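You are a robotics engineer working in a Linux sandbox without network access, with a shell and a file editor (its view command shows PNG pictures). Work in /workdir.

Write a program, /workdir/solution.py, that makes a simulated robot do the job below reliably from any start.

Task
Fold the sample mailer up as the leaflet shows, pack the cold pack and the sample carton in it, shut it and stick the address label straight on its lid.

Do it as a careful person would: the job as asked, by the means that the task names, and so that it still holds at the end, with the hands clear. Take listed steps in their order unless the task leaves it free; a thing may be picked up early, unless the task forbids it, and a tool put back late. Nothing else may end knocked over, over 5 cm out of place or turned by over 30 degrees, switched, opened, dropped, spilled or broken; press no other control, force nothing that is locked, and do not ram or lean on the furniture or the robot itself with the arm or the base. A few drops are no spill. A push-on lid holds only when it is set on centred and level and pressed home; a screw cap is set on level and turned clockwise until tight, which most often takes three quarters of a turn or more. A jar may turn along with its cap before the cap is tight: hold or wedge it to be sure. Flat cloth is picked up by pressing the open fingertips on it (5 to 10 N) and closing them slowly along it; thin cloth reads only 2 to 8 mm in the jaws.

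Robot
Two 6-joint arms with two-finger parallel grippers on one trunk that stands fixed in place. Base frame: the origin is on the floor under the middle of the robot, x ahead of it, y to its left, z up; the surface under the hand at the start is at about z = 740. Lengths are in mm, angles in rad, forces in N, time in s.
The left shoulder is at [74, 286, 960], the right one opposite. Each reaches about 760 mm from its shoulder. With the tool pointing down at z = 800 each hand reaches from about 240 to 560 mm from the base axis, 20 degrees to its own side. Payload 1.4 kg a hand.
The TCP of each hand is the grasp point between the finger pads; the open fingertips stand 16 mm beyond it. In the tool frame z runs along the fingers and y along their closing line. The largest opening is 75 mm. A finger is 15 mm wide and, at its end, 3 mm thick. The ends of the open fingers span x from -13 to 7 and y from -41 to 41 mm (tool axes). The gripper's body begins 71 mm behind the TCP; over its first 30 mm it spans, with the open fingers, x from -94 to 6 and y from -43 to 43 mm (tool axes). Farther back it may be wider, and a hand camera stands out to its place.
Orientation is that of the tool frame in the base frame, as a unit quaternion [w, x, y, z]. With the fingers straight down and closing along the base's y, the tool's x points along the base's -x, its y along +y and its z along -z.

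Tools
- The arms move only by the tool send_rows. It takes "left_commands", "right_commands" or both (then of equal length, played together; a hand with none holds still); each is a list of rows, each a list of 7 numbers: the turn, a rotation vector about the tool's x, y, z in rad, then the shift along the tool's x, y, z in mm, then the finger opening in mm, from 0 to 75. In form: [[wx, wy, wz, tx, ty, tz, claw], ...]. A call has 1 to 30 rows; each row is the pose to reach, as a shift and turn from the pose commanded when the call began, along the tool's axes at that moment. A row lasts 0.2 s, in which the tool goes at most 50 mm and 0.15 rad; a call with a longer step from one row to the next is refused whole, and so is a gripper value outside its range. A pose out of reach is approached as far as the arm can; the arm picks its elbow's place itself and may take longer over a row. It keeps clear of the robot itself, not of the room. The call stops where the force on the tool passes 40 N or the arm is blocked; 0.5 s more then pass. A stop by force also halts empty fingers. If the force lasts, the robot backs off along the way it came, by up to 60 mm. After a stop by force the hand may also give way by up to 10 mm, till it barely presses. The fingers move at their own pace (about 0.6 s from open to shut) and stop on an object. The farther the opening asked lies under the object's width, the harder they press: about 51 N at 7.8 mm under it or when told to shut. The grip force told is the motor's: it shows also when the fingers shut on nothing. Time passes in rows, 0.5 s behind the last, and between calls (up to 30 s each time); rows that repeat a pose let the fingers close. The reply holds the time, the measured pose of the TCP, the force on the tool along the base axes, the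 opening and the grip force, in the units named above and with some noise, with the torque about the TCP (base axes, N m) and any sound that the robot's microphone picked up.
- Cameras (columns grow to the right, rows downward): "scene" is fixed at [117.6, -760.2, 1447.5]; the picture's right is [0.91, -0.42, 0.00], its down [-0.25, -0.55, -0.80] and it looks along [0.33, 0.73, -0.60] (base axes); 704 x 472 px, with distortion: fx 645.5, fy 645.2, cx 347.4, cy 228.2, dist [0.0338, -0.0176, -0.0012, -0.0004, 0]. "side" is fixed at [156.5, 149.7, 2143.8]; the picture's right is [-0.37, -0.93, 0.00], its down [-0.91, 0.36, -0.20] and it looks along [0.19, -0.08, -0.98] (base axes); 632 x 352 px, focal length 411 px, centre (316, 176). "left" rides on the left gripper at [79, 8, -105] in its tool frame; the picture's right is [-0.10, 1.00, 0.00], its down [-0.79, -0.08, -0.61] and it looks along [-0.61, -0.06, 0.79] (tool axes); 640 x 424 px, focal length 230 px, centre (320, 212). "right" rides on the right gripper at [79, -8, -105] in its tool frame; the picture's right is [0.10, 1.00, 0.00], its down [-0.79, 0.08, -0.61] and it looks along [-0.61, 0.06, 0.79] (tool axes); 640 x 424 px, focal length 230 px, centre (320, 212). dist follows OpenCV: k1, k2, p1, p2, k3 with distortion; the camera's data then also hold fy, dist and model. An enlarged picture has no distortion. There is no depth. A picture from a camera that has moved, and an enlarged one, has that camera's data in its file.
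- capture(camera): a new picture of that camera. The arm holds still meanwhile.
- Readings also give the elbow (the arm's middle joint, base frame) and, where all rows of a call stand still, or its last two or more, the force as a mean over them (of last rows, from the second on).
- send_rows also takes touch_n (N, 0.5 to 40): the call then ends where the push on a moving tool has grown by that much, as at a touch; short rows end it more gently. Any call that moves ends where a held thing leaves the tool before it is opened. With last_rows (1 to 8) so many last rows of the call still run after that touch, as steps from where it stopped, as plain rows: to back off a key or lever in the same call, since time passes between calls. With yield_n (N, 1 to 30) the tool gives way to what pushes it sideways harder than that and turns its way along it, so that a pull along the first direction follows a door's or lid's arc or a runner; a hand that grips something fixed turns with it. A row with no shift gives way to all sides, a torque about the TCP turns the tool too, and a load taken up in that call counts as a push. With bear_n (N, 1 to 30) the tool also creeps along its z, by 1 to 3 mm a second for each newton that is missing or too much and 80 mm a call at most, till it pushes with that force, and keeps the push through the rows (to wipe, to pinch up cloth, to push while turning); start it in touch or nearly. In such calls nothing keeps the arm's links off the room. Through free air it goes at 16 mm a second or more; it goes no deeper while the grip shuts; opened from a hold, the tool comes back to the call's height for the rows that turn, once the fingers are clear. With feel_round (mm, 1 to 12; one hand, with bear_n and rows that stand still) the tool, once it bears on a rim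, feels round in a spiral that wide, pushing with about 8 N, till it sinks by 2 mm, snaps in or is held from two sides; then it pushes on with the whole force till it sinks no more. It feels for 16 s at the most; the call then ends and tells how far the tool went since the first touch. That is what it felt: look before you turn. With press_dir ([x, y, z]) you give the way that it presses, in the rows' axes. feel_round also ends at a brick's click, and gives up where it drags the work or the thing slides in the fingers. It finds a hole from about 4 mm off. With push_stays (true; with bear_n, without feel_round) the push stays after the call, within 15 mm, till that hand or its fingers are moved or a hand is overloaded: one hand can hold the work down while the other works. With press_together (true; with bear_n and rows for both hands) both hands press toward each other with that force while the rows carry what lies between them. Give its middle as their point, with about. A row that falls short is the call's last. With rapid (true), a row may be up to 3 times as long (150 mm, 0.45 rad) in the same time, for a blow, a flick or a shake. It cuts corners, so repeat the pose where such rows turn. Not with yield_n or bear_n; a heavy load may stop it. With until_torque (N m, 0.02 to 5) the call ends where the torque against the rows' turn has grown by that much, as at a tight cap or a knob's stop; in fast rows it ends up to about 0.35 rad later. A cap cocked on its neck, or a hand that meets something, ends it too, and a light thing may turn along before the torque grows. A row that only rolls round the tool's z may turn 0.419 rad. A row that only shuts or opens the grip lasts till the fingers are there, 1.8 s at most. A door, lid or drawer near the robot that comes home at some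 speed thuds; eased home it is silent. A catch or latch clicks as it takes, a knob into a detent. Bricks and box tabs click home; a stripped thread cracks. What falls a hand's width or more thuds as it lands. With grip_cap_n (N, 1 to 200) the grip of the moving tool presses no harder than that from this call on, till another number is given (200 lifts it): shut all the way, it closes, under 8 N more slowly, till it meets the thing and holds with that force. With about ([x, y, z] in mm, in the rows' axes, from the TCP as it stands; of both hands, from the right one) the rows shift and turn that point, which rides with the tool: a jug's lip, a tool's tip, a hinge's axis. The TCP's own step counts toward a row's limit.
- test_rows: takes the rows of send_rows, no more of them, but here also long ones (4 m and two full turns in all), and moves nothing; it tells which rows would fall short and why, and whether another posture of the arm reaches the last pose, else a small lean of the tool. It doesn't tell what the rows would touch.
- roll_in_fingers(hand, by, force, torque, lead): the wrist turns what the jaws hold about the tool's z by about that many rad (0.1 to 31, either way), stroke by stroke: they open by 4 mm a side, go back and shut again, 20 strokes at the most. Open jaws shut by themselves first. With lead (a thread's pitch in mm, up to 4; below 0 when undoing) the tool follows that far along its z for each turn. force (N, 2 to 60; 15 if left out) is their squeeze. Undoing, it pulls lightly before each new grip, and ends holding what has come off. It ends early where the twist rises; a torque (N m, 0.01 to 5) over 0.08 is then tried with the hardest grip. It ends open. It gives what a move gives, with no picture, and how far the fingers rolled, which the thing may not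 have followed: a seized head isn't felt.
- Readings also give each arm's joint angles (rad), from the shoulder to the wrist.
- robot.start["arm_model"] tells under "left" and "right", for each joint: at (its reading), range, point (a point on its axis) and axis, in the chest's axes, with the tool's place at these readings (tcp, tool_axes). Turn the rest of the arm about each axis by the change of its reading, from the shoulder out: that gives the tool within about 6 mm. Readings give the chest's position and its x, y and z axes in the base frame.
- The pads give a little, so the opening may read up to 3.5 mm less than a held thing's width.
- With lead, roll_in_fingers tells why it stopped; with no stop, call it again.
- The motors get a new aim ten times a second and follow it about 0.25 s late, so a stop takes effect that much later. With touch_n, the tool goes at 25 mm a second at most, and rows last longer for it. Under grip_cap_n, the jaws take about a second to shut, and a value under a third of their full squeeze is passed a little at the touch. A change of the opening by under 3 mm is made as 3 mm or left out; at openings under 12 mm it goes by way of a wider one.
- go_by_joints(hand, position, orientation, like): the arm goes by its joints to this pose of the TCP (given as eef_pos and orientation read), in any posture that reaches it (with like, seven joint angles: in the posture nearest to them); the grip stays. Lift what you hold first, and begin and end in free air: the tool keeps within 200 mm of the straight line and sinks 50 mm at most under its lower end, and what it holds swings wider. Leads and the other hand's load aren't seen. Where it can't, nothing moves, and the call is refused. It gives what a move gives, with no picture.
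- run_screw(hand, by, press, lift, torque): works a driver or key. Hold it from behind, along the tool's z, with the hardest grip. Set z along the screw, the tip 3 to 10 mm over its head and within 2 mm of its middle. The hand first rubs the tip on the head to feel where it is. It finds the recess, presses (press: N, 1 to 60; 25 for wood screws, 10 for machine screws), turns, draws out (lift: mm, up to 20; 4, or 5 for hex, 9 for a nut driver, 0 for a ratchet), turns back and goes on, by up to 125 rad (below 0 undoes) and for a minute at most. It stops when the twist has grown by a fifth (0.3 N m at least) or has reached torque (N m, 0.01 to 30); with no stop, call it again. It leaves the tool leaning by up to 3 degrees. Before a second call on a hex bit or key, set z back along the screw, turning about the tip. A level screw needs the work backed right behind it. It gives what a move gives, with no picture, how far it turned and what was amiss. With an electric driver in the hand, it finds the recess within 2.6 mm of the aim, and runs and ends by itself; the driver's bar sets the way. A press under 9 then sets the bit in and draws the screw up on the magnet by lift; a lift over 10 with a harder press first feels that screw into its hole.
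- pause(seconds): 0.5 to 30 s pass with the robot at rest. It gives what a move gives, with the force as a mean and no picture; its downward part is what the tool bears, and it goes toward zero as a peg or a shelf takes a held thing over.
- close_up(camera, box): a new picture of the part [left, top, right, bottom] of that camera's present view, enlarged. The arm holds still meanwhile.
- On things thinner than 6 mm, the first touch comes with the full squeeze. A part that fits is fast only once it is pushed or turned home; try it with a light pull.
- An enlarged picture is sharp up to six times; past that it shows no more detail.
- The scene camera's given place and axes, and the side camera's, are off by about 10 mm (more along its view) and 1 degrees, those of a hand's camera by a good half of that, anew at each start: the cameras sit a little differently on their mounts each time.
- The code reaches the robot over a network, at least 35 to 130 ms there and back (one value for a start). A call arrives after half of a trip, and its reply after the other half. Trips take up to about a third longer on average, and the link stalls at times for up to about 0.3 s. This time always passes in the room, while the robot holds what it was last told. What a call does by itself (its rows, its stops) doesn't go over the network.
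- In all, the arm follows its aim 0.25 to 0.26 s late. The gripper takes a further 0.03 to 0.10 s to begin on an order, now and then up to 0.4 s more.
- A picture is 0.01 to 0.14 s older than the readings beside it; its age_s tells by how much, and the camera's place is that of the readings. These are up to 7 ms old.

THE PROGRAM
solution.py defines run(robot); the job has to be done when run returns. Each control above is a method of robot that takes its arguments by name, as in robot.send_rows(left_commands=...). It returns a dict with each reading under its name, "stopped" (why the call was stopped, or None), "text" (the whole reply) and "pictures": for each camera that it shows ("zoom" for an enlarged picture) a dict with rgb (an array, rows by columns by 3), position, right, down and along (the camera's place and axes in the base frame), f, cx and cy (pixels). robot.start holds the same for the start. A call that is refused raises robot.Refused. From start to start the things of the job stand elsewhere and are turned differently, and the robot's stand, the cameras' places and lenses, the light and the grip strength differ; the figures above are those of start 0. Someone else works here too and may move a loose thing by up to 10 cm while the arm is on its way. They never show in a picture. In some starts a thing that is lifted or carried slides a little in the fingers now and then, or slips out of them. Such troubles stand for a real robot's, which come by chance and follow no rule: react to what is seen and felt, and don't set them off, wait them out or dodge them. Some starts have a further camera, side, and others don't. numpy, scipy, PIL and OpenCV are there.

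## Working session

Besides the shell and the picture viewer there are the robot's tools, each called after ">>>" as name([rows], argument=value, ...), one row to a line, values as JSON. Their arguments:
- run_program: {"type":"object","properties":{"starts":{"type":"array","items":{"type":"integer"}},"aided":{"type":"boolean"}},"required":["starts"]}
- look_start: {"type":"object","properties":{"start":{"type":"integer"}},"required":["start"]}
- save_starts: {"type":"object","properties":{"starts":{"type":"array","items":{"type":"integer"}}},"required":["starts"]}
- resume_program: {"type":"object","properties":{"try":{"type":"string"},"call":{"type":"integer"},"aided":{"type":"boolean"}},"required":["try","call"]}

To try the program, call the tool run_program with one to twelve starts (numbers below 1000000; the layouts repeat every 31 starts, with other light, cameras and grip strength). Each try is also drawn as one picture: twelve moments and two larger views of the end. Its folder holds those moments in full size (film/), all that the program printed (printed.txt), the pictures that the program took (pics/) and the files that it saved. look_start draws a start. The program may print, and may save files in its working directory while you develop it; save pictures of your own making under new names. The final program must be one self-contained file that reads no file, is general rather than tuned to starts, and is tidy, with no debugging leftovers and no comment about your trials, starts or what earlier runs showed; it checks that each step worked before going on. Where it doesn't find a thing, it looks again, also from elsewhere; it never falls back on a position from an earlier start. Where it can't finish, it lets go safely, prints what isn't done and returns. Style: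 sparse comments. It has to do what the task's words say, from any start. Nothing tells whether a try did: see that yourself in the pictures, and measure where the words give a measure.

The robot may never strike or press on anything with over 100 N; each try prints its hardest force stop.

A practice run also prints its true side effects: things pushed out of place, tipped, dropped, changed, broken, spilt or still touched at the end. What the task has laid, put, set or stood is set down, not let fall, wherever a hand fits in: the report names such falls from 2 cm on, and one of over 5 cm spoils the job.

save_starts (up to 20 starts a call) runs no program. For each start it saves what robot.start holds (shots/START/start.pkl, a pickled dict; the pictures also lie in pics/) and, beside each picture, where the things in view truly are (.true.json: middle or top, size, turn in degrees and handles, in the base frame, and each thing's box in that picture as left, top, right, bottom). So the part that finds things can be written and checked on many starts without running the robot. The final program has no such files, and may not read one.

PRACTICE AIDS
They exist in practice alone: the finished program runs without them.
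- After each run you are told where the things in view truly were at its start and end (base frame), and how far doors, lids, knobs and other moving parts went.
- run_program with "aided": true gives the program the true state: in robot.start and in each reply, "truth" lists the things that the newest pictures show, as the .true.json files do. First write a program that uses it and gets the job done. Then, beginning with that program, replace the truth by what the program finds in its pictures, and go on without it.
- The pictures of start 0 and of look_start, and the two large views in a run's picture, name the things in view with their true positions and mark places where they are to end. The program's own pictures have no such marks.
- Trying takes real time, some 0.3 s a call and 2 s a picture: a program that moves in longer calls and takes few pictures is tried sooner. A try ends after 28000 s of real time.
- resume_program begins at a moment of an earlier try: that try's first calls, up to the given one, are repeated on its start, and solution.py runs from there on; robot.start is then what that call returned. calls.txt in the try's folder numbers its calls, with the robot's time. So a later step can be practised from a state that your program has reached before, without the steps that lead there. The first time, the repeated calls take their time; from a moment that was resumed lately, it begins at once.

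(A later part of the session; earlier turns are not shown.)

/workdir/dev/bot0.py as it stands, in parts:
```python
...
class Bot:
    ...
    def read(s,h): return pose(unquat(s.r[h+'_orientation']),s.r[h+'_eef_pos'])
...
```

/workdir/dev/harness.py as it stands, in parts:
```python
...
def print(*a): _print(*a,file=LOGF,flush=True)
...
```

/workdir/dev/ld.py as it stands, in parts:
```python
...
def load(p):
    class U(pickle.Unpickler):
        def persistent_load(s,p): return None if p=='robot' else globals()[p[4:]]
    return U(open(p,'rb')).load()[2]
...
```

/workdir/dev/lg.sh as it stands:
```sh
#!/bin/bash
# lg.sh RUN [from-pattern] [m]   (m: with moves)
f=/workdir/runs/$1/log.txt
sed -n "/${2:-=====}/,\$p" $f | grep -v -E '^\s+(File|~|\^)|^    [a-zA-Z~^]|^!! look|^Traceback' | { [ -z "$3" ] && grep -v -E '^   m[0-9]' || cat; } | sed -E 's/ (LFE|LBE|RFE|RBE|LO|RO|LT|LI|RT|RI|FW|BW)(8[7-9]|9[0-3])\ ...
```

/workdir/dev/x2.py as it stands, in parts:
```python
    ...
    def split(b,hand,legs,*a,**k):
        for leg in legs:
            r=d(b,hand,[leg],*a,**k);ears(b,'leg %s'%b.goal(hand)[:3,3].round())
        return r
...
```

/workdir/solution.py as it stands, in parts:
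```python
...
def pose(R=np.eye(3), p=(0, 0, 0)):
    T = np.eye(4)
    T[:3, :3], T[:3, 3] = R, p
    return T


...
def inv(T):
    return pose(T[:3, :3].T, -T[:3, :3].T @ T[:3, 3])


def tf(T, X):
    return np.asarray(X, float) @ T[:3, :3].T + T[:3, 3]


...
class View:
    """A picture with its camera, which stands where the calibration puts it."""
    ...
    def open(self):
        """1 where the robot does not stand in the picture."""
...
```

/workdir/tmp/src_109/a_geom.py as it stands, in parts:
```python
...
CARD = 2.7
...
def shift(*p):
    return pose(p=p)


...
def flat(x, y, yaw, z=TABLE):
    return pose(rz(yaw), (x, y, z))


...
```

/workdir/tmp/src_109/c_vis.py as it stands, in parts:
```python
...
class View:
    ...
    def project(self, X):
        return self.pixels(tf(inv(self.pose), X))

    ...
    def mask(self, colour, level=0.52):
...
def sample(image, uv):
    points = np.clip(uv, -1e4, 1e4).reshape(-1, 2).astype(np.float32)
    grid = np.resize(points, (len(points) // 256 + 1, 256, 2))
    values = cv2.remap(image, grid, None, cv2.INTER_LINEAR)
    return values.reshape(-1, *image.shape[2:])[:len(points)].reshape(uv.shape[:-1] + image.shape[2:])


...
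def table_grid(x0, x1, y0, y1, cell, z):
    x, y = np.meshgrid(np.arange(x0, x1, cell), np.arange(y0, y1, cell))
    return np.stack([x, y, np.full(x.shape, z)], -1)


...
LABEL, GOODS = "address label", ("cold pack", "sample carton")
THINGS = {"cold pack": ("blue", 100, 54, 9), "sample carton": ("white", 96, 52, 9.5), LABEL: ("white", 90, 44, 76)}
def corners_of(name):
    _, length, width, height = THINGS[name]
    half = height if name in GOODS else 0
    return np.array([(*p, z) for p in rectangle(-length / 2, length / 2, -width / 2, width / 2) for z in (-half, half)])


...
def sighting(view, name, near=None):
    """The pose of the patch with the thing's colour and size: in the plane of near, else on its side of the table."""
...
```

```bash
cd /workdir && grep -n -A14 '^def tool' src/*.py && grep -n 'GRIP =' src/*.py && cat dev/t_goods2.py && ls runs/110_start144/pics | tail -60 | head -40 && dev/lg.sh 110_start144 "===== 6" | grep -E 'sight|stub|set_back|CK'
```

```text
src/e_box.py:51:def tool(point, heading=90.0, tilt=0.0, roll=0.0, lean=0.0):
src/e_box.py-52-    """A tip pose in the mailer's frame, for the left hand.
src/e_box.py-53-
src/e_box.py-54-    The fingers tilt so that they point toward heading, and lean to its left. With no roll the jaws close across that
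src/e_box.py-55-    heading and the camera is underneath; roll turns the hand counterclockwise as seen from above.
src/e_box.py-56-    """
src/e_box.py-57-    return pose(rz(heading) @ ry(-tilt) @ rx(lean) @ rz(roll) @ DOWN, point)
src/e_box.py-58-
src/e_box.py-59-
src/e_box.py-60-def for_hand(hand, T):
src/e_box.py-61-    """The left hand's pose, or its mirror image for the right hand."""
src/e_box.py-62-    return T if hand == "left" else np.diag([-1.0, 1, 1, 1]) @ T @ np.diag([1.0, -1, 1, 1])
src/e_box.py-63-
src/e_box.py-64-
src/e_box.py-65-@functools.cache
src/h_setup.py:141:GRIP = tool((3, 0, -6), 0, 29)
import sys,json,glob,os,pickle,re
sys.path.insert(0,'/workdir')
from solution import *
for d in sorted(glob.glob('runs/10[0-7]_start*'))+sorted(glob.glob('runs/099_start*'))+sorted(glob.glob('runs/11[0-9]_start*')):
    if not os.path.exists(d+'/log.txt'): continue
    L=open(d+'/log.txt').read();looks=sorted(glob.glob(d+'/look*.pkl'))
    o=''
    for m in re.finditer(r'sight (\d+) lying_inside (\w+) \w+ (none|\([^)]*\)) true \(([^)]*)\) z(\d+)',L):
        n=int(m[1]);c=[f for f in looks if int(f[-7:-4])<=n]
        if not c: continue
        V,M0,A0,loose,far,TM,TA,st,M,A,share=pickle.load(open(c[-1],'rb'))
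        if TM is None: continue
        t=inv(TM)@flat(*map(float,m[4].split()))
        o+=' | %s true (%.0f %.0f %.0f)'%(m[2],t[0,3],t[1,3],wrap(yaw_of(t)-90,180))
        if m[3]!='none':
            s=flat(*map(float,m[3][1:-1].split()));o+=' seen y %.0f / refit %.0f'%((inv(M0)@s)[1,3],(inv(M)@s)[1,3])
    if o: print(d[5:],o)
755_zoom.json
755_zoom.png
758_zoom.json
758_zoom.png
759_zoom.json
759_zoom.png
760_zoom.json
760_zoom.png
770_zoom.json
770_zoom.png
771_zoom.json
771_zoom.png
772_zoom.json
772_zoom.png
773_zoom.json
773_zoom.png
776_zoom.json
776_zoom.png
777_zoom.json
777_zoom.png
778_zoom.json
778_zoom.png
787_zoom.json
787_zoom.png
788_zoom.json
788_zoom.png
789_zoom.json
789_zoom.png
790_zoom.json
790_zoom.png
793_zoom.json
793_zoom.png
794_zoom.json
794_zoom.png
795_zoom.json
795_zoom.png
804_zoom.json
804_zoom.png
805_zoom.json
805_zoom.png
 sight 536 find cold pack (355 459 -21.0) true (357 458 -20.8) z749 tilt 0
 sight 541 pick cold pack (350 461 -21.0) true (357 458 -20.8) z749 tilt 0
!! stub lay 36.0
 sight 567 lying_inside cold pack none true (375 73 8.2) z752 tilt 0
 sight 569 find sample carton (507 432 8.3) true (512 432 -171.8) z749 tilt 0
 sight 572 pick sample carton (504 432 8.3) true (512 432 -171.8) z749 tilt 0
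 sight 602 lying_inside sample carton (384 138 -172.9) true (386 138 -171.8) z752 tilt 0
CK 7 call 602 pics 209
CK 8 call 649 pics 233
```

```bash
cd /workdir && cat src/b_arm.py && cat dev/harness.py | head -150
```

```text
# ---------------------------------------------------------------- motion

FLEX = np.radians([0, 0.05, 0.1, 0.38, 0.6, 0])
LASH = np.radians([0.175, 0.11, 0.03, 0.095, 0.125, 0.12])


class Arm:
    """One arm: its calibration, and commands that lead the joints by their friction."""

    def __init__(self, hand):
        self.hand = hand
        self.offsets = np.zeros(6)
        self.base = np.eye(4)
        self.mount = camera_mount(hand)
        self.friction, self.trim = np.ones(6), np.zeros(6)
        self.bias = vec(0, -4, 2, 0, 0, 0) / 1000
        self.sense = np.zeros(6)
        self.claw, self.astray = 75.0, False
        self.q = self.aim = self.command = self.goal = None
        self.force = np.zeros(3)
        self.gap = 75.0

    def band(self, q):
        return self.friction * vec(7, 3 + 2.2 * abs(gravity(self.hand, q)[1]), 13, 15, 14.5, 15.5) / 1000 + self.trim

    def error(self, q, sense):
        return self.offsets + FLEX * gravity(self.hand, q) - LASH * sense

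    def true(self, q=None):
        q = self.q if q is None else q
        return self.base @ forward(self.hand, q + self.error(q, self.sense))

    def solids(self, q=None, gap=None):
        """Boxes round the fingers, the gripper, its camera and the links."""
        q, half = self.q if q is None else q, (gap or self.gap) / 2
        T, frames = self.true(q), [self.base @ F for F in links(self.hand, q + self.error(q, self.sense))[0]]
        fingers = [solid(T, (back, s * (half - 1), -far), (8, s * (half + thick), -near)) for s in (-1, 1)
                   for back, thick, near, far in ((-18, 8, -1, 18), (-40, 14, 18, 42), (-80, 22, 42, 87))]
        return fingers + [
            solid(T, (-94, -52, -125), (6, 52, -80)), solid(T, (-80, -36, -230), (-8, 36, -125)),
            solid(T, (6, -22, -138), (96, 22, -108)), solid(frames[3], (230, -38, 220), (325, 38, 360)),
            solid(frames[2], (-20, -38, 240), (290, 38, 360)), solid(frames[1], (-25, -45, -40), (65, 45, 290))]

    def solve(self, T):
        q = posture(self.hand, inv(self.base) @ T)
        return q - self.error(q, 0)

    def lead(self, T, force):
        """The joint command that brings the tip to T and makes it push with the force."""
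        q = self.solve(T)
        step = q + LASH * self.sense - self.aim
        self.sense = np.where(step * self.sense < -0.0015, -self.sense, np.where(self.sense == 0, np.sign(step), self.sense))
        q = q + LASH * self.sense
        self.aim = np.where((q - self.aim) * self.sense > 0, q, self.aim)
        self.goal, self.force = T, force
        push = jacobian(self.hand, q) @ force / STIFFNESS
        return np.clip(q + self.band(q) * self.sense + self.bias + push, LOW + 0.005, HIGH - 0.005)

    def learn(self, travel):
        """Refines the friction of the joints that have just run freely."""
        lag = self.command - self.q
        wrong = lag - self.band(self.q) * self.sense - self.bias
        ran = (travel * self.sense > 0.02) & (abs(wrong) < 0.02)
        self.friction += np.where(ran, 0.15 * wrong * self.sense * self.friction / self.band(self.q), 0)
        self.bias += np.where(ran, 0.15 * wrong, 0)


class Rig:
    """Both arms and the cameras."""

    def __init__(self, robot):
        self.robot = robot
        self.arms = {hand: Arm(hand) for hand in HANDS}
        self.mounts = {name: np.eye(4) for name in robot.start["pictures"] if name not in HANDS}
        self.gains = {name: grey_gains(picture["rgb"]) for name, picture in robot.start["pictures"].items()}
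        self.heard = ""
        self.take(robot.start)
        for hand, arm in self.arms.items():
            arm.aim = arm.command = arm.q
            arm.goal = arm.true()
        self.lenses = {name: View(picture, name, self) for name, picture in robot.start["pictures"].items()}

    def take(self, reply):
        self.reply = reply
        self.heard += "".join(row for row in reply["text"].splitlines() if row.startswith("heard"))
        for hand, arm in self.arms.items():
            arm.q = np.delete(reply[hand + "_joint angles"], 2)
            arm.gap = reply[hand + "_finger_gap"]

    def tip(self, hand):
        return self.arms[hand].true()

    def shortfall(self, hand):
        """The force that would still be needed to bring the tip to its goal."""
        arm = self.arms[hand]
        J = jacobian(hand, arm.q)
        give = 1000 * J.T @ (J / STIFFNESS[:, None])
        return np.linalg.solve(give + 1.5 * np.eye(3), (arm.goal - arm.true())[:3, 3])

    def jump(self, hand, T):
        """Goes by the joints; this also tells the commanded pose anew."""
        arm = self.arms[hand]
        q = arm.solve(T)
        tcp = forward(hand, q) @ inv(TIP)
        self.take(self.robot.go_by_joints(
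            hand=hand, position=tcp[:3, 3].tolist(), like=np.insert(q, 2, 0).tolist(),
            orientation=np.roll(Rotation.from_matrix(tcp[:3, :3]).as_quat(), 1).tolist()))
        arm.command, arm.aim, arm.goal, arm.force = q, arm.q, T, np.zeros(3)
        arm.sense, arm.astray = np.sign(q - arm.q), False

    def send(self, commands, **options):
        """Plays joint commands, each with an opening, as rows of both hands together."""
        count = max(len(c) for c in commands.values())
        last = {hand: (self.arms[hand].command, self.arms[hand].claw) for hand in commands}
        steps = []
        for i in range(count):
            now = {hand: c[min(i, len(c) - 1)] for hand, c in commands.items()}
            spans = [apart(forward(h, last[h][0]) @ inv(TIP), forward(h, now[h][0]) @ inv(TIP)) for h in now]
            n = int(max(max(d / 46, a / 0.138) for d, a in spans)) + 1
            for k in range(1, n + 1):
                steps.append({h: (last[h][0] + (now[h][0] - last[h][0]) * k / n, now[h][1]) for h in now})
            last = now
        for i in range(0, len(steps), 30):
            chunk, rows = steps[i:i + 30], {}
            for hand in commands:
                origin = TIP @ inv(forward(hand, self.arms[hand].command))
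                moves = [(origin @ forward(hand, s[hand][0]) @ inv(TIP), s[hand][1]) for s in chunk]
                rows[hand + "_commands"] = [[*rotvec(D[:3, :3]).tolist(), *D[:3, 3].tolist(), float(c)] for D, c in moves]
            self.take(self.robot.send_rows(**rows, **options))
            for hand in commands:
                self.arms[hand].command, self.arms[hand].claw = chunk[-1][hand]
            if self.reply["stopped"]:
                return self.recover(steps[i:])
            short = [self.arms[hand] for hand in commands if f"{hand} hand out of reach" in self.reply["text"]]
            for arm in short:
                arm.command = arm.q + arm.band(arm.q) * arm.sense + arm.bias
                arm.aim, arm.goal, arm.astray = arm.q, arm.true(), True
            if short:
                return False
        return True

    def recover(self, steps):
        """After a stop both arms are told where they are. The steps go on if only a thing has left the fingers."""
        slip = re.search(r"row (\d+).*left the tool", self.reply["stopped"])
        rest = steps[min(int(slip[1]), len(steps) - 1):] if slip else [{}]
        commands = {hand: [step.get(hand, (arm.command, arm.claw)) for step in rest] for hand, arm in self.arms.items()}
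        for hand, arm in self.arms.items():
            arm.command, arm.astray = arm.q, True
            if not slip and hand in steps[0]:
                arm.aim, arm.goal = arm.q, arm.true()
        return bool(slip) and self.send(commands)

    def follow(self, hand, legs, free=False, brace=None, **options):
        """Moves the hand through legs made by to(); the hand named as brace pushes back."""
        arm, rows, pushes = self.arms[hand], [], []
        arm.aim, claw = arm.q if free else arm.aim, arm.claw
        for T, step, force, opening, hold in legs:
            T = arm.goal if T is None else T
            claw, begin = claw if opening is None else opening, arm.force
            poses = line(arm.goal, T, step, min(0.11, 0.02 + 0.006 * step)) if step else swing(hand, arm.goal, T)
            poses = poses if len(poses) > 1 or np.linalg.norm(force - begin) < 4 else poses * 2
            for i, P in enumerate(poses):
                rows.append((arm.lead(P, begin + (force - begin) * (i + 1) / len(poses)), claw))
                pushes.append(arm.force)
            rows += rows[-1:] * hold
            pushes += pushes[-1:] * hold
        commands = {hand: rows}
        if brace:
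            holder = self.arms[brace]
            commands[brace] = [(holder.lead(holder.goal, vec(*(-0.55 * push[:2]), holder.force[2])), holder.claw)
                               for push in pushes]
        done = self.send(commands, **options)
        if done and free:
            arm.learn(rows[-1][0] - rows[max(0, len(rows) - 4)][0])
        return done

    def settle(self, hand, within=1.0):
        """Takes out what is left of the error in free air, with each joint's friction as it shows right here."""
        arm = self.arms[hand]
        for _ in range(3):
            if np.linalg.norm(arm.true()[:3, 3] - arm.goal[:3, 3]) < within:
                break
            band = arm.band(arm.q) - arm.trim
            arm.trim = np.clip((arm.command - arm.q - arm.bias) * arm.sense - band, -0.45 * band, 0.6 * band)
            arm.aim = arm.q
            self.send({hand: [(arm.lead(arm.goal, arm.force), arm.claw)] * 2})

    def wait(self, seconds):
        self.take(self.robot.pause(seconds=seconds))

    def look(self, camera):
        return View(self.robot.capture(camera=camera)["pictures"][camera], camera, self)

    def zoom(self, camera, points):
        """An enlarged picture that takes in the points, or None where the camera does not face them."""
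        lens = self.lenses[camera]
        place = self.tip(camera) @ self.arms[camera].mount if camera in HANDS else self.mounts[camera] @ lens.told
        X = tf(inv(place), points)
        uv, size = lens.pixels(X), vec(*lens.size)
        if np.mean((X[:, 2] > 20) & lens.inside(uv)) < 0.2:
            return None
        low, high = np.clip(uv.min(0), 0, size), np.clip(uv.max(0), 0, size)
        half = size * np.clip(((high - low) / size).max(), 0.2, 1) / 2
        middle = np.clip((low + high) / 2, half, size - half)
        box = np.r_[middle - half, middle + half].round().astype(int).tolist()
        return View(self.robot.close_up(camera=camera, box=box)["pictures"]["zoom"], camera, self)


def to(T=None, step=30, force=(0, 0, 0), claw=None, hold=0):
    """A leg of a path: its end, mm a row (0: by the joints), the push at its end, the opening, rows of rest."""
    return T, step, vec(*force), claw, hold


# ---- development harness
from scipy.optimize import least_squares
import pickle,base64,zlib,time,sys,io,traceback
np.set_printoptions(precision=1,suppress=True,linewidth=200)
T0=time.time();_print=print;LOGF=open('log.txt','w');NOTES=[]
def print(*a): _print(*a,file=LOGF,flush=True)
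def flag(*a): print('!!',*a);NOTES.append('[%d] '%ROBOT.n+' '.join(map(str,a)))
class Counted:
    def __init__(s,robot,n=0): s._r=robot;s.n=n;s.start=robot.start;s.Refused=robot.Refused;s.truth={};s.last={};s.pics=0
    def shot(s,tag):
        s.n+=1;r=s._r.capture(camera='scene');cv2.imwrite(f'{tag}{s.n:03d}.jpg',r['pictures']['scene']['rgb'][:,:,::-1],[1,92])
    def __getattr__(s,k):
        def f(**a):
            s.n+=1;r=getattr(s._r,k)(**a)
            if k in('capture','close_up'):
                s.pics+=1;s.last={t['name'].replace('sample mailer ',''):t for t in r.get('truth') or []};s.truth.update(s.last);RECENT.update(s.last)
            elif k!='pause': RECENT.clear()
            if r.get('stopped'):
                flag('stop in',stack(),str(r['stopped'])[:110]);s.shot('stop')
            x=[l for l in r['text'].split('\n') if not l.startswith(('left_','right_','chest','t:','left joints','right joints','stopped','stops so far','heard: nothing')) and 'f, cx and cy' not in l and l]
            if x and k in('send_rows','pause','go_by_joints'):
                print('  [%d]'%s.n,stack(1),str(x)[:260],r.get('heard',''))
                if 'reach' in str(x) or 'leant' in str(x): NOTES.append('[%d] %s %s'%(s.n,stack(1),str(x).replace('out of reach, approached as far as the arm can','')[:130]))
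            return r
        return f
RECENT={}
def stack(n=2):
    f=sys._getframe();L=[]
    while f:
        if f.f_code.co_name not in('stack','f','follow','do','hold','approach','let_go','carry','travel','lift_off','sweep','repeated','<genexpr>','send','logged','look','fit_mailer','g','sighting','sight_near'): L.append(f.f_code.co_name)
        f=f.f_back
    return '<'.join(L[:n])
class Pk(pickle.Pickler):
    def persistent_id(s,o):
        if isinstance(o,Counted): return 'robot'
        if isinstance(o,type) and o.__name__ in globals() and globals()[o.__name__] is o: return 'cls:'+o.__name__
def checkpoint(name,b):
    with open(f'ck_{name}.pkl','wb') as f: Pk(f).dump((ROBOT.n,name,b))
    print('CK',name,'call',ROBOT.n,'pics',ROBOT.pics,'%.0fs'%(time.time()-T0))
LONG={'front wall':'front','back wall':'back','lid':'lid','tuck flap':'tuck'}
for _h in HANDS: LONG.update({_h+' front ear':_h+' front ear',_h+' back ear':_h+' back ear',_h+' outer wall':_h+' outer',_h+' wall top':_h+' top',_h+' inner wall':_h+' inner',_h+' lid wing':_h+' wing'})
def short(c): return {'front':'FW','back':'BW','lid':'LID','tuck':'TK'}.get(c) or ''.join(w[0].upper() for w in c.split())
def true_state(t):
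    A={LONG[k]:v['now'] for k,v in t.items() if k in LONG};m=t.get('sample mailer')
    if m is None: return None,A
    P=[vec(0,0,0)];Q=[vec(*m['centre'])]
    for k,v in t.items():
        p=LONG.get(k,'')
        if p.endswith('outer'): P.append(vec(PANELS[p][1][0],0,0));Q.append(v['pivot'])
        if p in('front','back'): P.append(vec(0,PANELS[p][1][1],0));Q.append(v['pivot'])
        if p.endswith('inner') and p.replace('inner','outer') in A and p.replace('inner','top') in A: P.append(spot(p,A,PANELS[p][1][0],0));Q.append(v['pivot'])
    P,Q=np.array(P,float),np.array(Q,float)
    x=least_squares(lambda x:np.r_[(tf(flat(*x),P)-Q)[:,:2].ravel(),wrap(x[2]-m['yaw'])],[*m['centre'][:2],m['yaw']]).x
    return flat(*x),A
def fmt(T): return '(%.0f %.0f %.1f)'%(*T[:2,3],yaw_of(T))
def fmt1(T): return '(%.1f %.1f %.1f)'%(*T[:2,3],yaw_of(T))
def angs(A): return ' '.join(f'{short(c)}{A[c]:.0f}' for c in CREASES if c in A and abs(A[c])>1.5)
def wh(b,h,tag=''): print(' ',tag,h,'goal',b.goal(h)[:3,3],'is',b.tip(h)[:3,3],'F',b.axes(h).T@b.rig.reply[h+'_wrist_force'],'gap',b.rig.arms[h].gap)
def snap(b,tag='',cam='scene',room=60):
    v=b.rig.zoom(cam,np.vstack([mailer_points(b.M,b.angles)+d for d in room*np.vstack([np.eye(3),-np.eye(3)[:2]])]))
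    if v: cv2.imwrite(f's{ROBOT.n:03d}_{tag}.jpg',v.rgb[:,:,::-1],[1,92])
    M,A=true_state(RECENT);print('  snap',tag,ROBOT.n,fmt1(inv(b.M)@b.off@M) if M is not None else '',angs(A))
def logged(step,args):
    b=args[0]
    if isinstance(b,Rehearsal): return step(*args)
    name=step.__name__+''.join('_'+a.split()[0] for a in args[1:] if isinstance(a,str))
    if 'hold' not in name: print('>',name,ROBOT.n)
    try: ok=step(*args)
    except Miss as e: flag('miss',name,e);raise
    if not ok: flag('failed',name,'gaps',b.gap('left'),b.gap('right'),angs(b.angles))
    return ok
_fit=fit_mailer
def fit_mailer(views,M0,A0,loose,far=False):
    t=time.time();M,A,share=_fit(views,M0,A0,loose,far);TM,TA=true_state(RECENT);b=BENCH
    if TM is not None: TM=b.off@TM
    if 'keep' in FLAGS:
        V=[dict(v.__dict__,rgb=cv2.imencode('.png',v.rgb)[1]) for v in views];pickle.dump((V,M0,A0,loose,far,TM,TA,stack(),M,A,share),open(f'look{ROBOT.n:03d}.pkl','wb'))
    bad={c:A[c]-TA[c] for c in TA if abs(A[c]-TA[c])>(5 if c in loose or c in('front','back','lid') else 12)};D=inv(TM)@M if TM is not None else np.eye(4)
    print('  look',ROBOT.n,stack(1),''.join(v.name[:2]+' ' for v in views)+'share %.2f'%share,'moved',fmt1(inv(M0)@M),'err',fmt1(D) if TM is not None else '?','|',angs(TA or A),'| off',' '.join(f'{short(c)}{d:+.0f}' for c,d in bad.items()),'%.1fs'%(time.time()-t))
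    if bad or np.linalg.norm(D[:2,3])>3.5 or abs(yaw_of(D))>2 or share<=.52:
        if 'quiet' not in FLAGS: flag('look',stack(1),'%.2f'%share,fmt1(D),' '.join(f'{short(c)}{d:+.0f}' for c,d in bad.items()))
    if 'truth' in FLAGS: return M if TM is None else TM,{**A0,**TA},1
    return M,A,share
_calibrate=calibrate
def calibrate(b,count):
    ok=_calibrate(b,count);M=true_state(RECENT)[0]
    if ok and M is not None: b.off=b.M@inv(M)
    print('calibrated',ok,fmt(b.M),'vs true',fmt1(inv(M)@b.M) if M is not None else '');return ok
_sighting=sighting
def sighting(view,name,near=None):
    T=_sighting(view,name,near);t=ROBOT.last.get(name)
    if view.name in HANDS and stack(1)!='<listcomp>':
        o='  sight %d %s %s '%(ROBOT.n,stack(1),name)+(fmt(T) if T is not None else 'none')
        if t:
            X=BENCH.off@flat(*t['centre'][:2],t['yaw']);o+=' true %s z%.0f tilt %s'%(fmt(X),t['centre'][2],t.get('tilt'))
        print(o)
    return T
def traced(name,after=None):
    f=globals()[name]
    def g(b,*a):
        if isinstance(b,Rehearsal): return f(b,*a)
        print('>',name,ROBOT.n,*[x for x in a if isinstance(x,(str,int))]);r=f(b,*a)
        if after: print('  ',after(b,*a))
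        return r
    globals()[name]=g
traced('push_blank',lambda b:'%s true %s'%(fmt(b.M),ROBOT.last.get('sample mailer',{}).get('centre')))
traced('slide',lambda b,n,m:'%s by %s now %s'%(n,m[:2,3],fmt(b.things[n])))
for _n in('fold_flap','release_flap','peel_label','turn_mailer','seat_tabs','put_down'): traced(_n,lambda b,*a:'gaps %s %s'%(b.gap('left'),b.gap('right')))
def run(robot):
    global ROBOT,BENCH
    ROBOT=Counted(robot);k0=0
    if STATE:
        class U(pickle.Unpickler):
            def persistent_load(s,p): return ROBOT if p=='robot' else globals()[p[4:]]
        ROBOT.n,k0,b=U(io.BytesIO(zlib.decompress(base64.b64decode(STATE)))).load()
    else: b=Bench(ROBOT);b.off=np.eye(4)
    BENCH=b;end='done';b.__dict__.setdefault('fetching',False)
    if STATE and 'under' not in b.room.__dict__: note(b,LABEL,b.things[LABEL])
    for a in b.rig.arms.values(): a.__dict__.setdefault('trim',np.zeros(6))
    try:
        if 'experiment' in globals(): return experiment(b)
        for k,(name,step) in enumerate(STEPS):
            if k0<=k<int(FLAGS.get('stop',99)):
                print('=====',k,name);step(b)
                for v in b.rig.lenses.values(): v.rgb=None
                if k==0: print('leaflet',fmt(b.room.blocks['leaflet'].place@shift(-150,0,0)),'edge',fmt(b.room.edge))
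                if k==1: print('sites',*map(fmt,b.sites))
                checkpoint(k+1,b)
        if 'stop' not in FLAGS: withdraw(b)
    except Exception as e:
        end='ENDED in %d %s: %r'%(k if 'k' in locals() else -1,name if 'k' in locals() else '',e);print(traceback.format_exc())
        if not isinstance(e,Trouble): end+=traceback.format_exc()[-500:]
        else:
            snap(b,'end')
            try: withdraw(b)
            except Exception as e2: end+=' withdraw: %r'%e2
    finally:
        print(end);_print('\n'.join(NOTES[-12:]));_print(end,'calls',ROBOT.n,'pics',ROBOT.pics,'%.0fs'%(time.time()-T0))
_do=Bench.do
def do(b,hand,legs,*a,**k):
    r=_do(b,hand,legs,*a,**k)
    if not isinstance(b,Rehearsal) and any(x and x in FLAGS.get('trace','').split(',') for x in stack(3).split('<')):
        n=ROBOT.n;v=b.rig.zoom(FLAGS.get('cam','scene'),np.vstack([mailer_points(b.M,b.angles)+d for d in 20*np.vstack([np.eye(3),-np.eye(3)[:2]])]))
        if v: cv2.imwrite(f't{n:03d}.jpg',v.rgb[:,:,::-1],[1,92])
        M,A=true_state(RECENT);arm=b.rig.arms[hand]
        print('   %d %s'%(n,hand[0]),b.goal(hand)[:3,3].round().astype(int),'lag',(b.goal(hand)-b.tip(hand))[:3,3].round().astype(int),'F',b.axes(hand).T@arm.force,'g%.0f'%arm.gap,fmt(inv(b.M)@b.off@M) if M is not None else '',angs(A))
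    return r
Bench.do=do
_follow=Rig.follow
```

```bash
cd /workdir && for s in 144 10 14 15 16 19 21; do grep -E 'sight .* lying_inside .* none' runs/110_start$s/log.txt | head -2 | sed "s/^/$s /"; done; ls runs/110_start144/pics | grep -E '^56[0-9]'; cat dev/mont.py
```

```text
144   sight 567 lying_inside cold pack none true (375 73 8.2) z752 tilt 0
10   sight 602 lying_inside cold pack none true (370 35 -170.1) z752 tilt 0
14   sight 539 lying_inside cold pack none true (375 63 7.8) z752 tilt 0
15   sight 582 lying_inside cold pack none true (527 421 -117.0) z749 tilt 0
15   sight 650 lying_inside sample carton none true (366 153 8.0) z752 tilt 0
16   sight 565 lying_inside cold pack none true (373 94 -171.4) z752 tilt 0
19   sight 559 lying_inside cold pack none true (375 73 -171.1) z752 tilt 0
21   sight 730 lying_inside sample carton none true (392 177 -163.9) z752 tilt 0
560_zoom.json
560_zoom.png
569_zoom.json
569_zoom.png
import sys,cv2,numpy as np
# mont.py out cols scale gamma files...
out,cols,sc,g=sys.argv[1],int(sys.argv[2]),float(sys.argv[3]),float(sys.argv[4])
ims=[]
for f in sys.argv[5:]:
    im=cv2.imread(f); im=(255*(im/255.)**g).astype(np.uint8)
    im=cv2.resize(im,None,fx=sc,fy=sc,interpolation=cv2.INTER_AREA if sc<1 else cv2.INTER_CUBIC)
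    cv2.putText(im,f.split('/')[-1][:-4],(4,14),0,0.5,(0,255,255),1);ims.append(im)
H=max(i.shape[0] for i in ims);W=max(i.shape[1] for i in ims)
rows=(len(ims)+cols-1)//cols
M=np.zeros((H*rows,W*cols,3),np.uint8)
for k,i in enumerate(ims): M[k//cols*H:k//cols*H+i.shape[0],k%cols*W:k%cols*W+i.shape[1]]=i
cv2.imwrite(out,M)
```

```bash
cd /workdir && cat > dev/t_in.py <<'EOF'
import sys,glob,pickle,re,os
sys.path.insert(0,'/workdir')
from solution import *
def views_of(f):
    V,M0,A0,loose,far,TM,TA,st,M,A,share=pickle.load(open(f,'rb'));out=[]
    for d in V:
        v=View.__new__(View);v.__dict__.update(d);v.rgb=cv2.imdecode(d['rgb'],1);out.append(v)
    return out,M,TM
if __name__=='__main__':
    ims=[]
    for s,n in ((144,567),(10,602),(14,539),(15,650),(16,565),(19,559),(21,730),(144,602)):
        f=[f for f in sorted(glob.glob(f'runs/110_start{s}/look*.pkl')) if int(f[-7:-4])<=n][-1]
        V,M,TM=views_of(f);v=[v for v in V if v.name=='left'][0]
        print(s,f,tf(inv(M),v.pose[:3,3]).round())
        ims.append(v.rgb[:,:,::-1])
    cv2.imwrite('tmp/in.png',np.vstack([np.hstack(ims[i:i+2]) for i in range(0,8,2)]))
EOF
python dev/t_in.py
```

```text
144 runs/110_start144/look566.pkl [-77. -18. 267.]
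10 runs/110_start10/look601.pkl [-65. -10. 253.]
14 runs/110_start14/look538.pkl [-66. -22. 259.]
15 runs/110_start15/look649.pkl [-74. -15. 256.]
16 runs/110_start16/look564.pkl [-75. -24. 258.]
19 runs/110_start19/look558.pkl [-67. -19. 257.]
21 runs/110_start21/look729.pkl [-64. -16. 255.]
144 runs/110_start144/look601.pkl [-76. -19. 267.]
```

View /workdir/tmp/in.png

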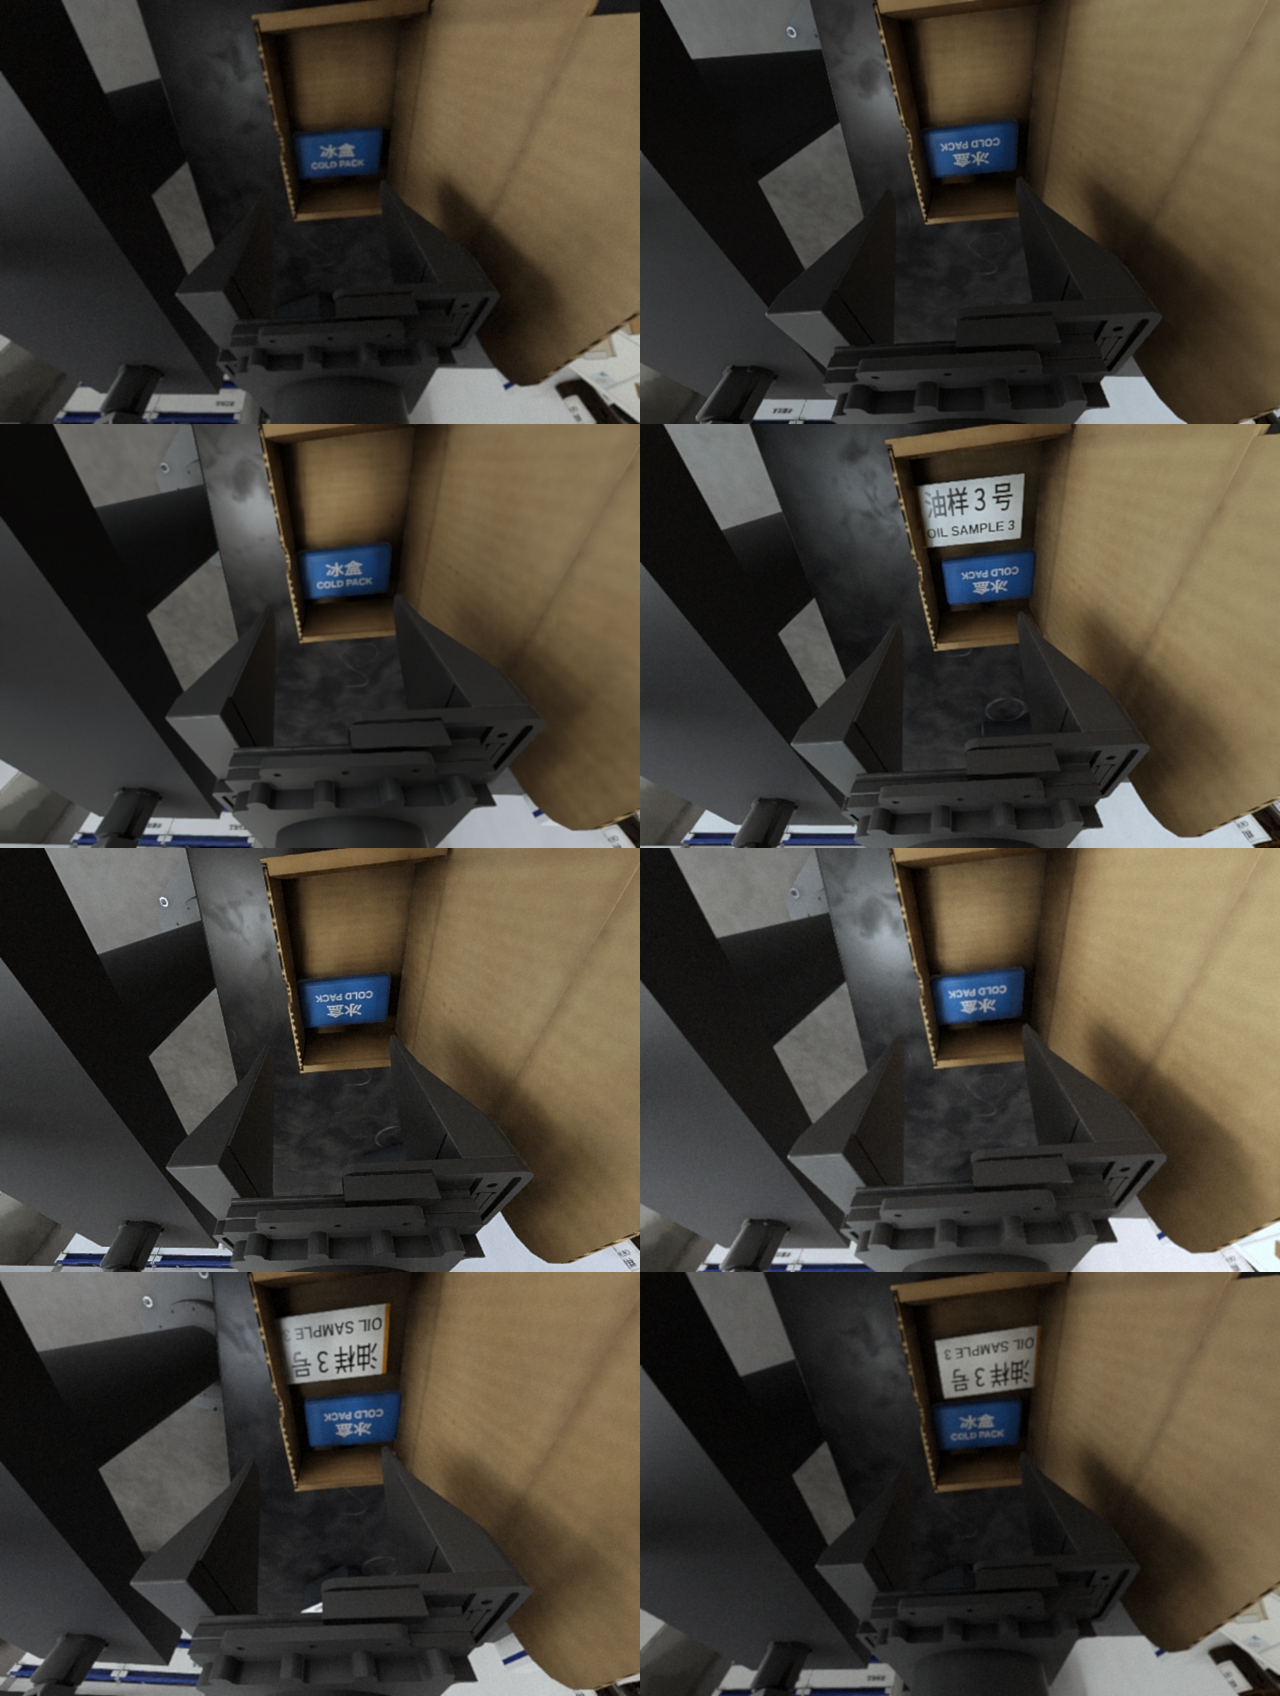

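```bash
cd /workdir && cat > dev/t_in2.py <<'EOF'
import sys
sys.path.insert(0,'/workdir/dev')
from t_in import *
ims=[]
for s,n,name in ((144,567,0),(10,602,0),(14,539,0),(15,650,1),(16,565,0),(19,559,0),(21,730,1),(144,602,1)):
    name=GOODS[name]
    f=[f for f in sorted(glob.glob(f'runs/110_start{s}/look*.pkl')) if int(f[-7:-4])<=n][-1]
    V,M,TM=views_of(f);v=[v for v in V if v.name=='left'][0]
    place=flat(36 if name==GOODS[0] else -30,2,90,CARD+THINGS[name][3])
    plane=M@shift(0,0,place[2,3])
    T=sighting(v,name,plane)
    L=open(f'runs/110_start{s}/log.txt').read()
    m=re.search(r'sight %d lying_inside \w+ \w+ (none|\([^)]*\)) true \(([^)]*)\)'%n,L)
    t=inv(TM)@flat(*map(float,m[2].split()))
    print(s,name,None if T is None else (inv(M)@T)[:3,3].round(1),'true',t[:2,3].round(1), 'M err',(inv(TM)@M)[:2,3].round(1))
    grid=table_grid(-90,90,-70,70,0.33,0)
    px=v.project(tf(M@shift(0,0,CARD+2*THINGS[name][3]),grid))
    im=sample(v.rgb,px)[:,:,::-1].copy();mk=(sample(v.mask(THINGS[name][0]),px)>0.5).astype(np.uint8)
    cs=cv2.findContours(mk,cv2.RETR_EXTERNAL,cv2.CHAIN_APPROX_SIMPLE)[0]
    im=(255*(im/255.)**0.6).astype(np.uint8)
    cv2.drawContours(im,cs,-1,(0,255,0),1)
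    c=tf(t,corners_of(name)[1::2])[:,:2];cv2.polylines(im,[np.round((c+(90,70))/0.33).astype(np.int32)],True,(0,0,255),1)
    ims.append(im)
cv2.imwrite('tmp/in.png',np.vstack([np.hstack(ims[i:i+2]) for i in range(0,8,2)]))
EOF
python dev/t_in2.py
```

```text
144 cold pack None true [37.  -5.4] M err [0.9 0.9]
10 cold pack None true [33.9 -6.3] M err [-0.4  0.9]
14 cold pack None true [35.9 -6.7] M err [-0.1  0.8]
15 sample carton [-33.2  -5.4  12.2] true [-34.4  -9. ] M err [-0.9 -0.2]
16 cold pack [31.9 -3.3 11.7] true [34.  -8.2] M err [-0.1  0.3]
19 cold pack [33.9 -4.6 11.7] true [35.9 -7.7] M err [-0.1 -0.1]
21 sample carton None true [-33.7  -9.5] M err [-0.5 -0. ]
144 sample carton [-28.3   3.3  12.2] true [-26.8   8.5] M err [1.3 0.9]
```

View /workdir/tmp/in.png

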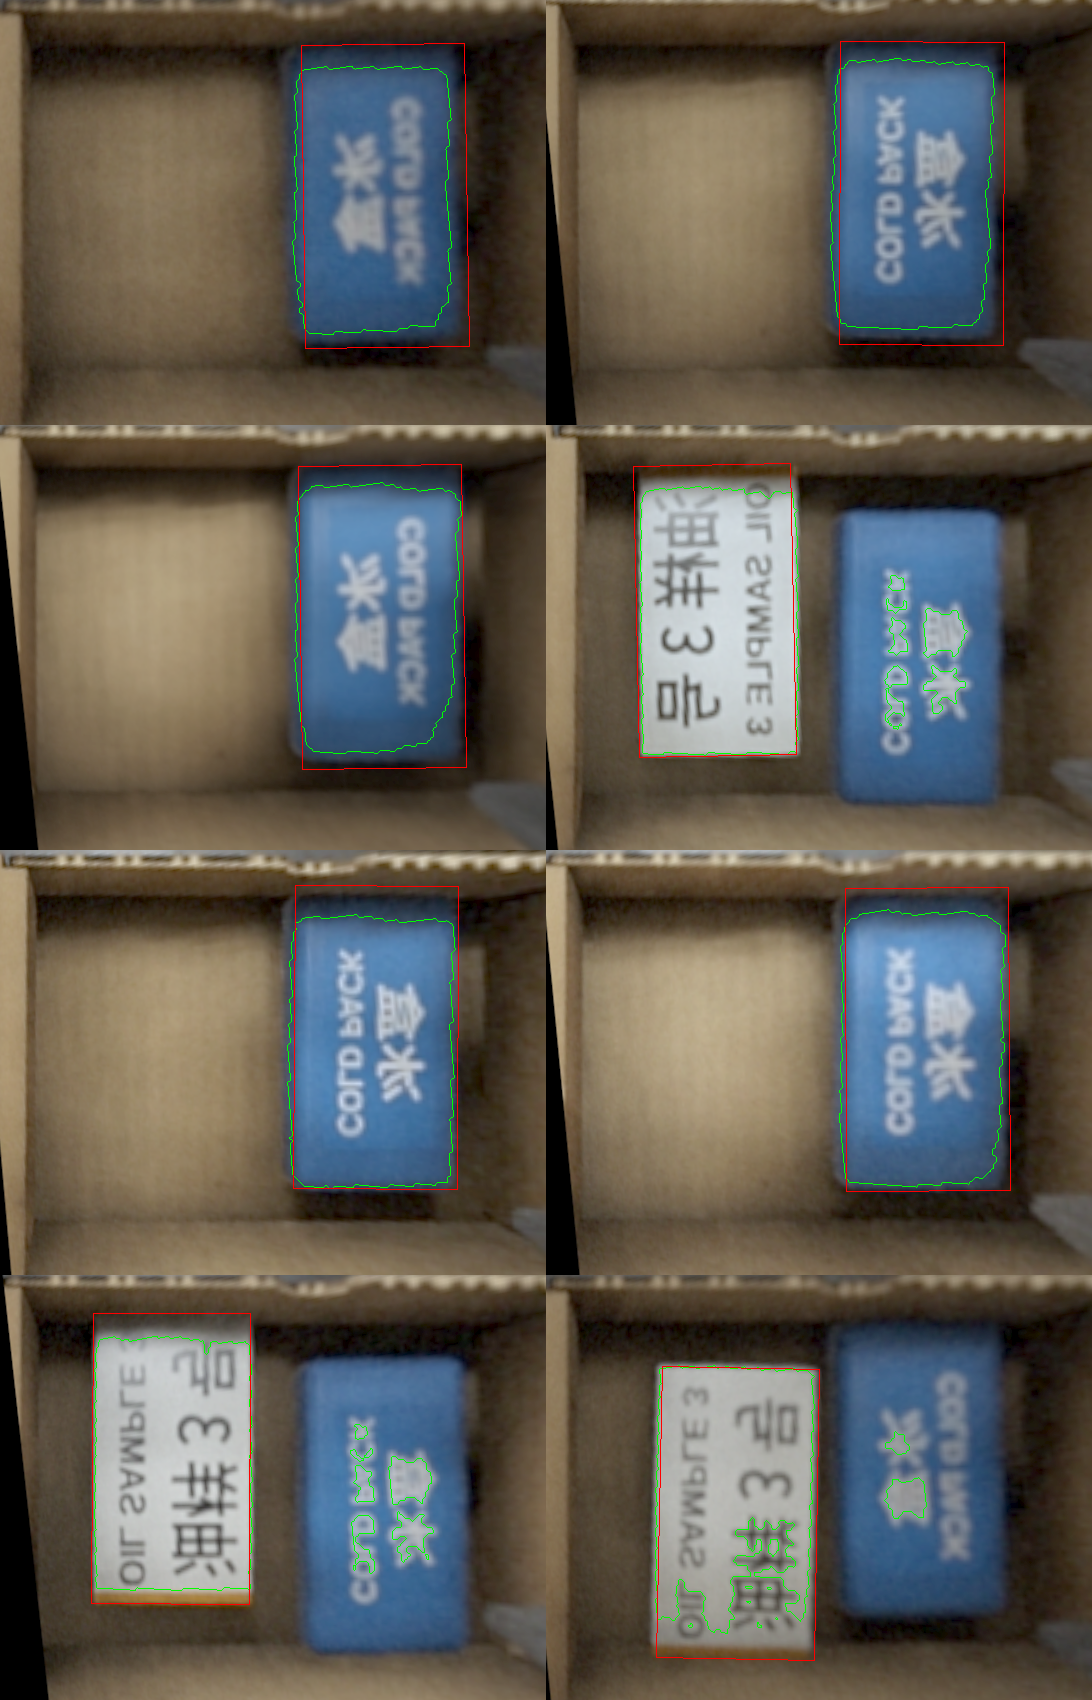

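```bash
cd /workdir && sed -n 130,260p src/h_setup.py && grep -n -B1 -A12 'def beside' src/*.py && cat dev/ed.py
```

```text
    def rate(k, before, M):
        return rate_site(b.room, b.stages[k][0], slid(b.stages[k][1], before, M), M) - apart(before, M)[0] / 1500

    b.sites = 2 * [best_site(lambda M: min(rate(0, M, M), rate(1, M, M)) + 0.2 * np.clip(rate(2, M, M), 0, 1))[1]]
    for k in range(2, len(b.stages)):
        here = b.sites[-1]
        b.sites.append(best([(rate(k, here, here) + 0.1, here), best_site(lambda M: rate(k, here, M))])[1])
    note_swept(b)


GRIP = tool((3, 0, -6), 0, 29)


def grasp(T, solids):
    """How easy the better grasp of a thing at T is, and the thing's pose turned to suit it."""
    turned = [T @ pose(rz(flip)) for flip in (0, 180)]
    return best((ease("left", [P @ GRIP, raised(P @ GRIP, 60)], solids, hull(75, 24)), P) for P in turned)


def free_spot(b, name):
    """The best move of a thing, in a straight line over the table, to where it is out of the way and easy to grasp."""
    T, block = b.things[name], b.room.blocks[name]
    rim = np.pad(edge_points([rectangle(-1, 1, -1, 1) * block.half], 10)[0], ((0, 0), (0, 1)))
    others = [beside for key, beside in b.room.blocks.items() if key != name]
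    blank, options = mailer_points(b.M, b.angles), []
    for x in range(280, 640, 20):
        for y in np.arange(max(520, *(b.things[good][1, 3] for good in GOODS)), 180, -20):
            move = shift(x - T[0, 3], y - T[1, 3], 0)
            way = [Block(between(block.place, move @ block.place, s), block.half, 0) for s in np.linspace(0.2, 1, 9)]
            rims = np.array([tf(step.place, rim) for step in way])
            passing = min(*(beside.beside(rims).min() for beside in others), *(step.beside(blank).min() for step in way))
            room = min(beside.beside(rims[-1]).min() for beside in others)
            if b.room.inland(rims[-1, :, :2]).min() > 15:
                easy, clear = grasp(move @ T, b.room.solids(name))[0], way[-1].beside(b.swept).min()
                options.append((200 * min(0.6, easy) + 6 * min(passing, 15) + 2 * min(room, 40) + 5 * min(clear, 30)
                                - np.linalg.norm(move[:3, 3]) / 8, move))
    return best(options)[1]


def slide(b, name, move):
    """Slides a thing over the table with the fingertips on its top."""
    top = b.things[name][:3, 3] + THINGS[name][3] * UP
    poses = [reaching("left", top + s * move[:3, 3], 0) for s in np.linspace(0, 1, 5)]
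    push = (0.35 * unit(move[:3, 3]) - UP) * (12 if name == "cold pack" else 6)
    b.travel("left", raised(poses[0], 45), 0)
    b.rig.follow("left", [to(raised(poses[0], 10), 15, hold=2)], free=True)
    b.rig.follow("left", [to(poses[0], 4), to(force=push * UP, hold=1), *[to(P, 8, push) for P in poses[1:]],
                          to(force=-2 * UP), to(), to(raised(poses[-1], 40), 15)])
    note(b, name, move @ b.things[name])
    find(b, name)


def well_placed(b, name):
    return b.room.blocks[name].beside(b.swept).min() > 14 and grasp(b.things[name], b.room.solids(name))[0] > 0.25


def clear_goods(b):
    """Slides the goods out of the way of the folding, and to where the hand can take them."""
    for name in 3 * sorted(GOODS, key=lambda good: -b.things[good][1, 3]):
        if not well_placed(b, name):
            move = free_spot(b, name)
            if np.linalg.norm(move[:3, 3]) > 12:
                slide(b, name, move)


@insisting("the flat mailer was lost from sight")
def locate_blank(b, hand):
    above = overlook(b.solids(hand), hand, tf(b.M, (0, 30, 0)))
    b.travel(hand, park(hand) if above is None else above, 60)
    view = b.rig.look(hand)
    found = find_blank(view, b.M)
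    b.M = levelled(view.pose @ found[0]) if found else search_blank(views_of_table(b))[1]
    return found is not None


def drag(b, hand, poses):
    """Draws the fingertip along the table, pulling as hard as that takes."""
    for A, B in zip(poses, poses[1:]):
        way = unit((B - A)[:3, 3])
        for _ in range(4):
            b.rig.follow(hand, [to(B, 9, b.pull * way - 2.5 * UP)])
            b.pull = np.clip(b.pull + 0.8 * b.rig.shortfall(hand) @ way, 0.5, 8)
            if (B - b.rig.tip(hand))[:3, 3] @ way < (2 if B is poses[-1] else 8):
                break


def push_blank(b):
    """Makes the first stroke of the best way to the site."""
    for seat, side, path in plan_strokes(b.room, b.M, b.sites[1]):
        hand, poses = stroke_poses(b.room, b.M, seat, side, path)
        if hand:
            break
    else:
        raise Trouble("the flat mailer cannot be pushed into place")
    b.travel(other(hand), park(other(hand)))
    b.travel(hand, poses[0], 0)
    b.rig.follow(hand, [to(raised(poses[1], 14), 20), to(poses[1], 5)], free=True)
    b.M = b.M @ flat(*path[-1, :2], np.degrees(path[-1, 2]), 0)
    b.rig.follow(hand, [to(force=-3.5 * UP)])
    drag(b, hand, poses[1:])
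    clear = shift(*8 * b.M[:3, :2] @ side) @ poses[-1]
    b.rig.follow(hand, [to(clear, 8), to(raised(clear, 60), 20)])
    locate_blank(b, hand)


def on_site(b, within):
    distance, turn = apart(b.M, b.sites[1])
    return distance < within and 160 * turn < within


def push_to_site(b):
    locate_blank(b, "left")
    for within in range(10, 40, 2):
        if not on_site(b, within):
            push_blank(b)
    b.sites[0] = b.M


@insisting("the flat mailer does not come into place", 4)
def place_blank(b):
    clear_goods(b)
    push_to_site(b)
    if not on_site(b, 45):
        return False
    note_swept(b)
    for name in GOODS:
        find(b, name)
    clear_goods(b)
    b.travel("left", park("left"))
    return calibrate(b, 2) and on_site(b, 50)
src/f_room.py-10-
src/f_room.py:11:    def beside(self, P):
src/f_room.py-12-        """Level distances of points from it, negative inside."""
src/f_room.py-13-        d = abs((P[..., :2] - self.place[:2, 3]) @ self.place[:2, :2]) - self.half
src/f_room.py-14-        return np.linalg.norm(np.maximum(d, 0), axis=-1) + np.minimum(d.max(-1), 0)
src/f_room.py-15-
src/f_room.py-16-    def solid(self):
src/f_room.py-17-        return solid(self.place, (*-self.half, -100), (*self.half, self.height))
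src/f_room.py-18-
src/f_room.py-19-
src/f_room.py-20-class Room:
src/f_room.py-21-    """What the hands and the blank have to keep clear of."""
src/f_room.py-22-
src/f_room.py-23-    def __init__(self):
def sub(p,*pairs):
    p=p if p[0]=='/' else '/workdir/src/'+p;s=open(p).read()
    for a,b in pairs:
        if isinstance(a,tuple): i=s.index(a[0]);j=s.index(a[1],i) if a[1] else len(s);s=s[:i]+b+s[j:]
        else:
            assert a in s,(p,a);s=s.replace(a,b)
    open(p,'w').write(s)
```

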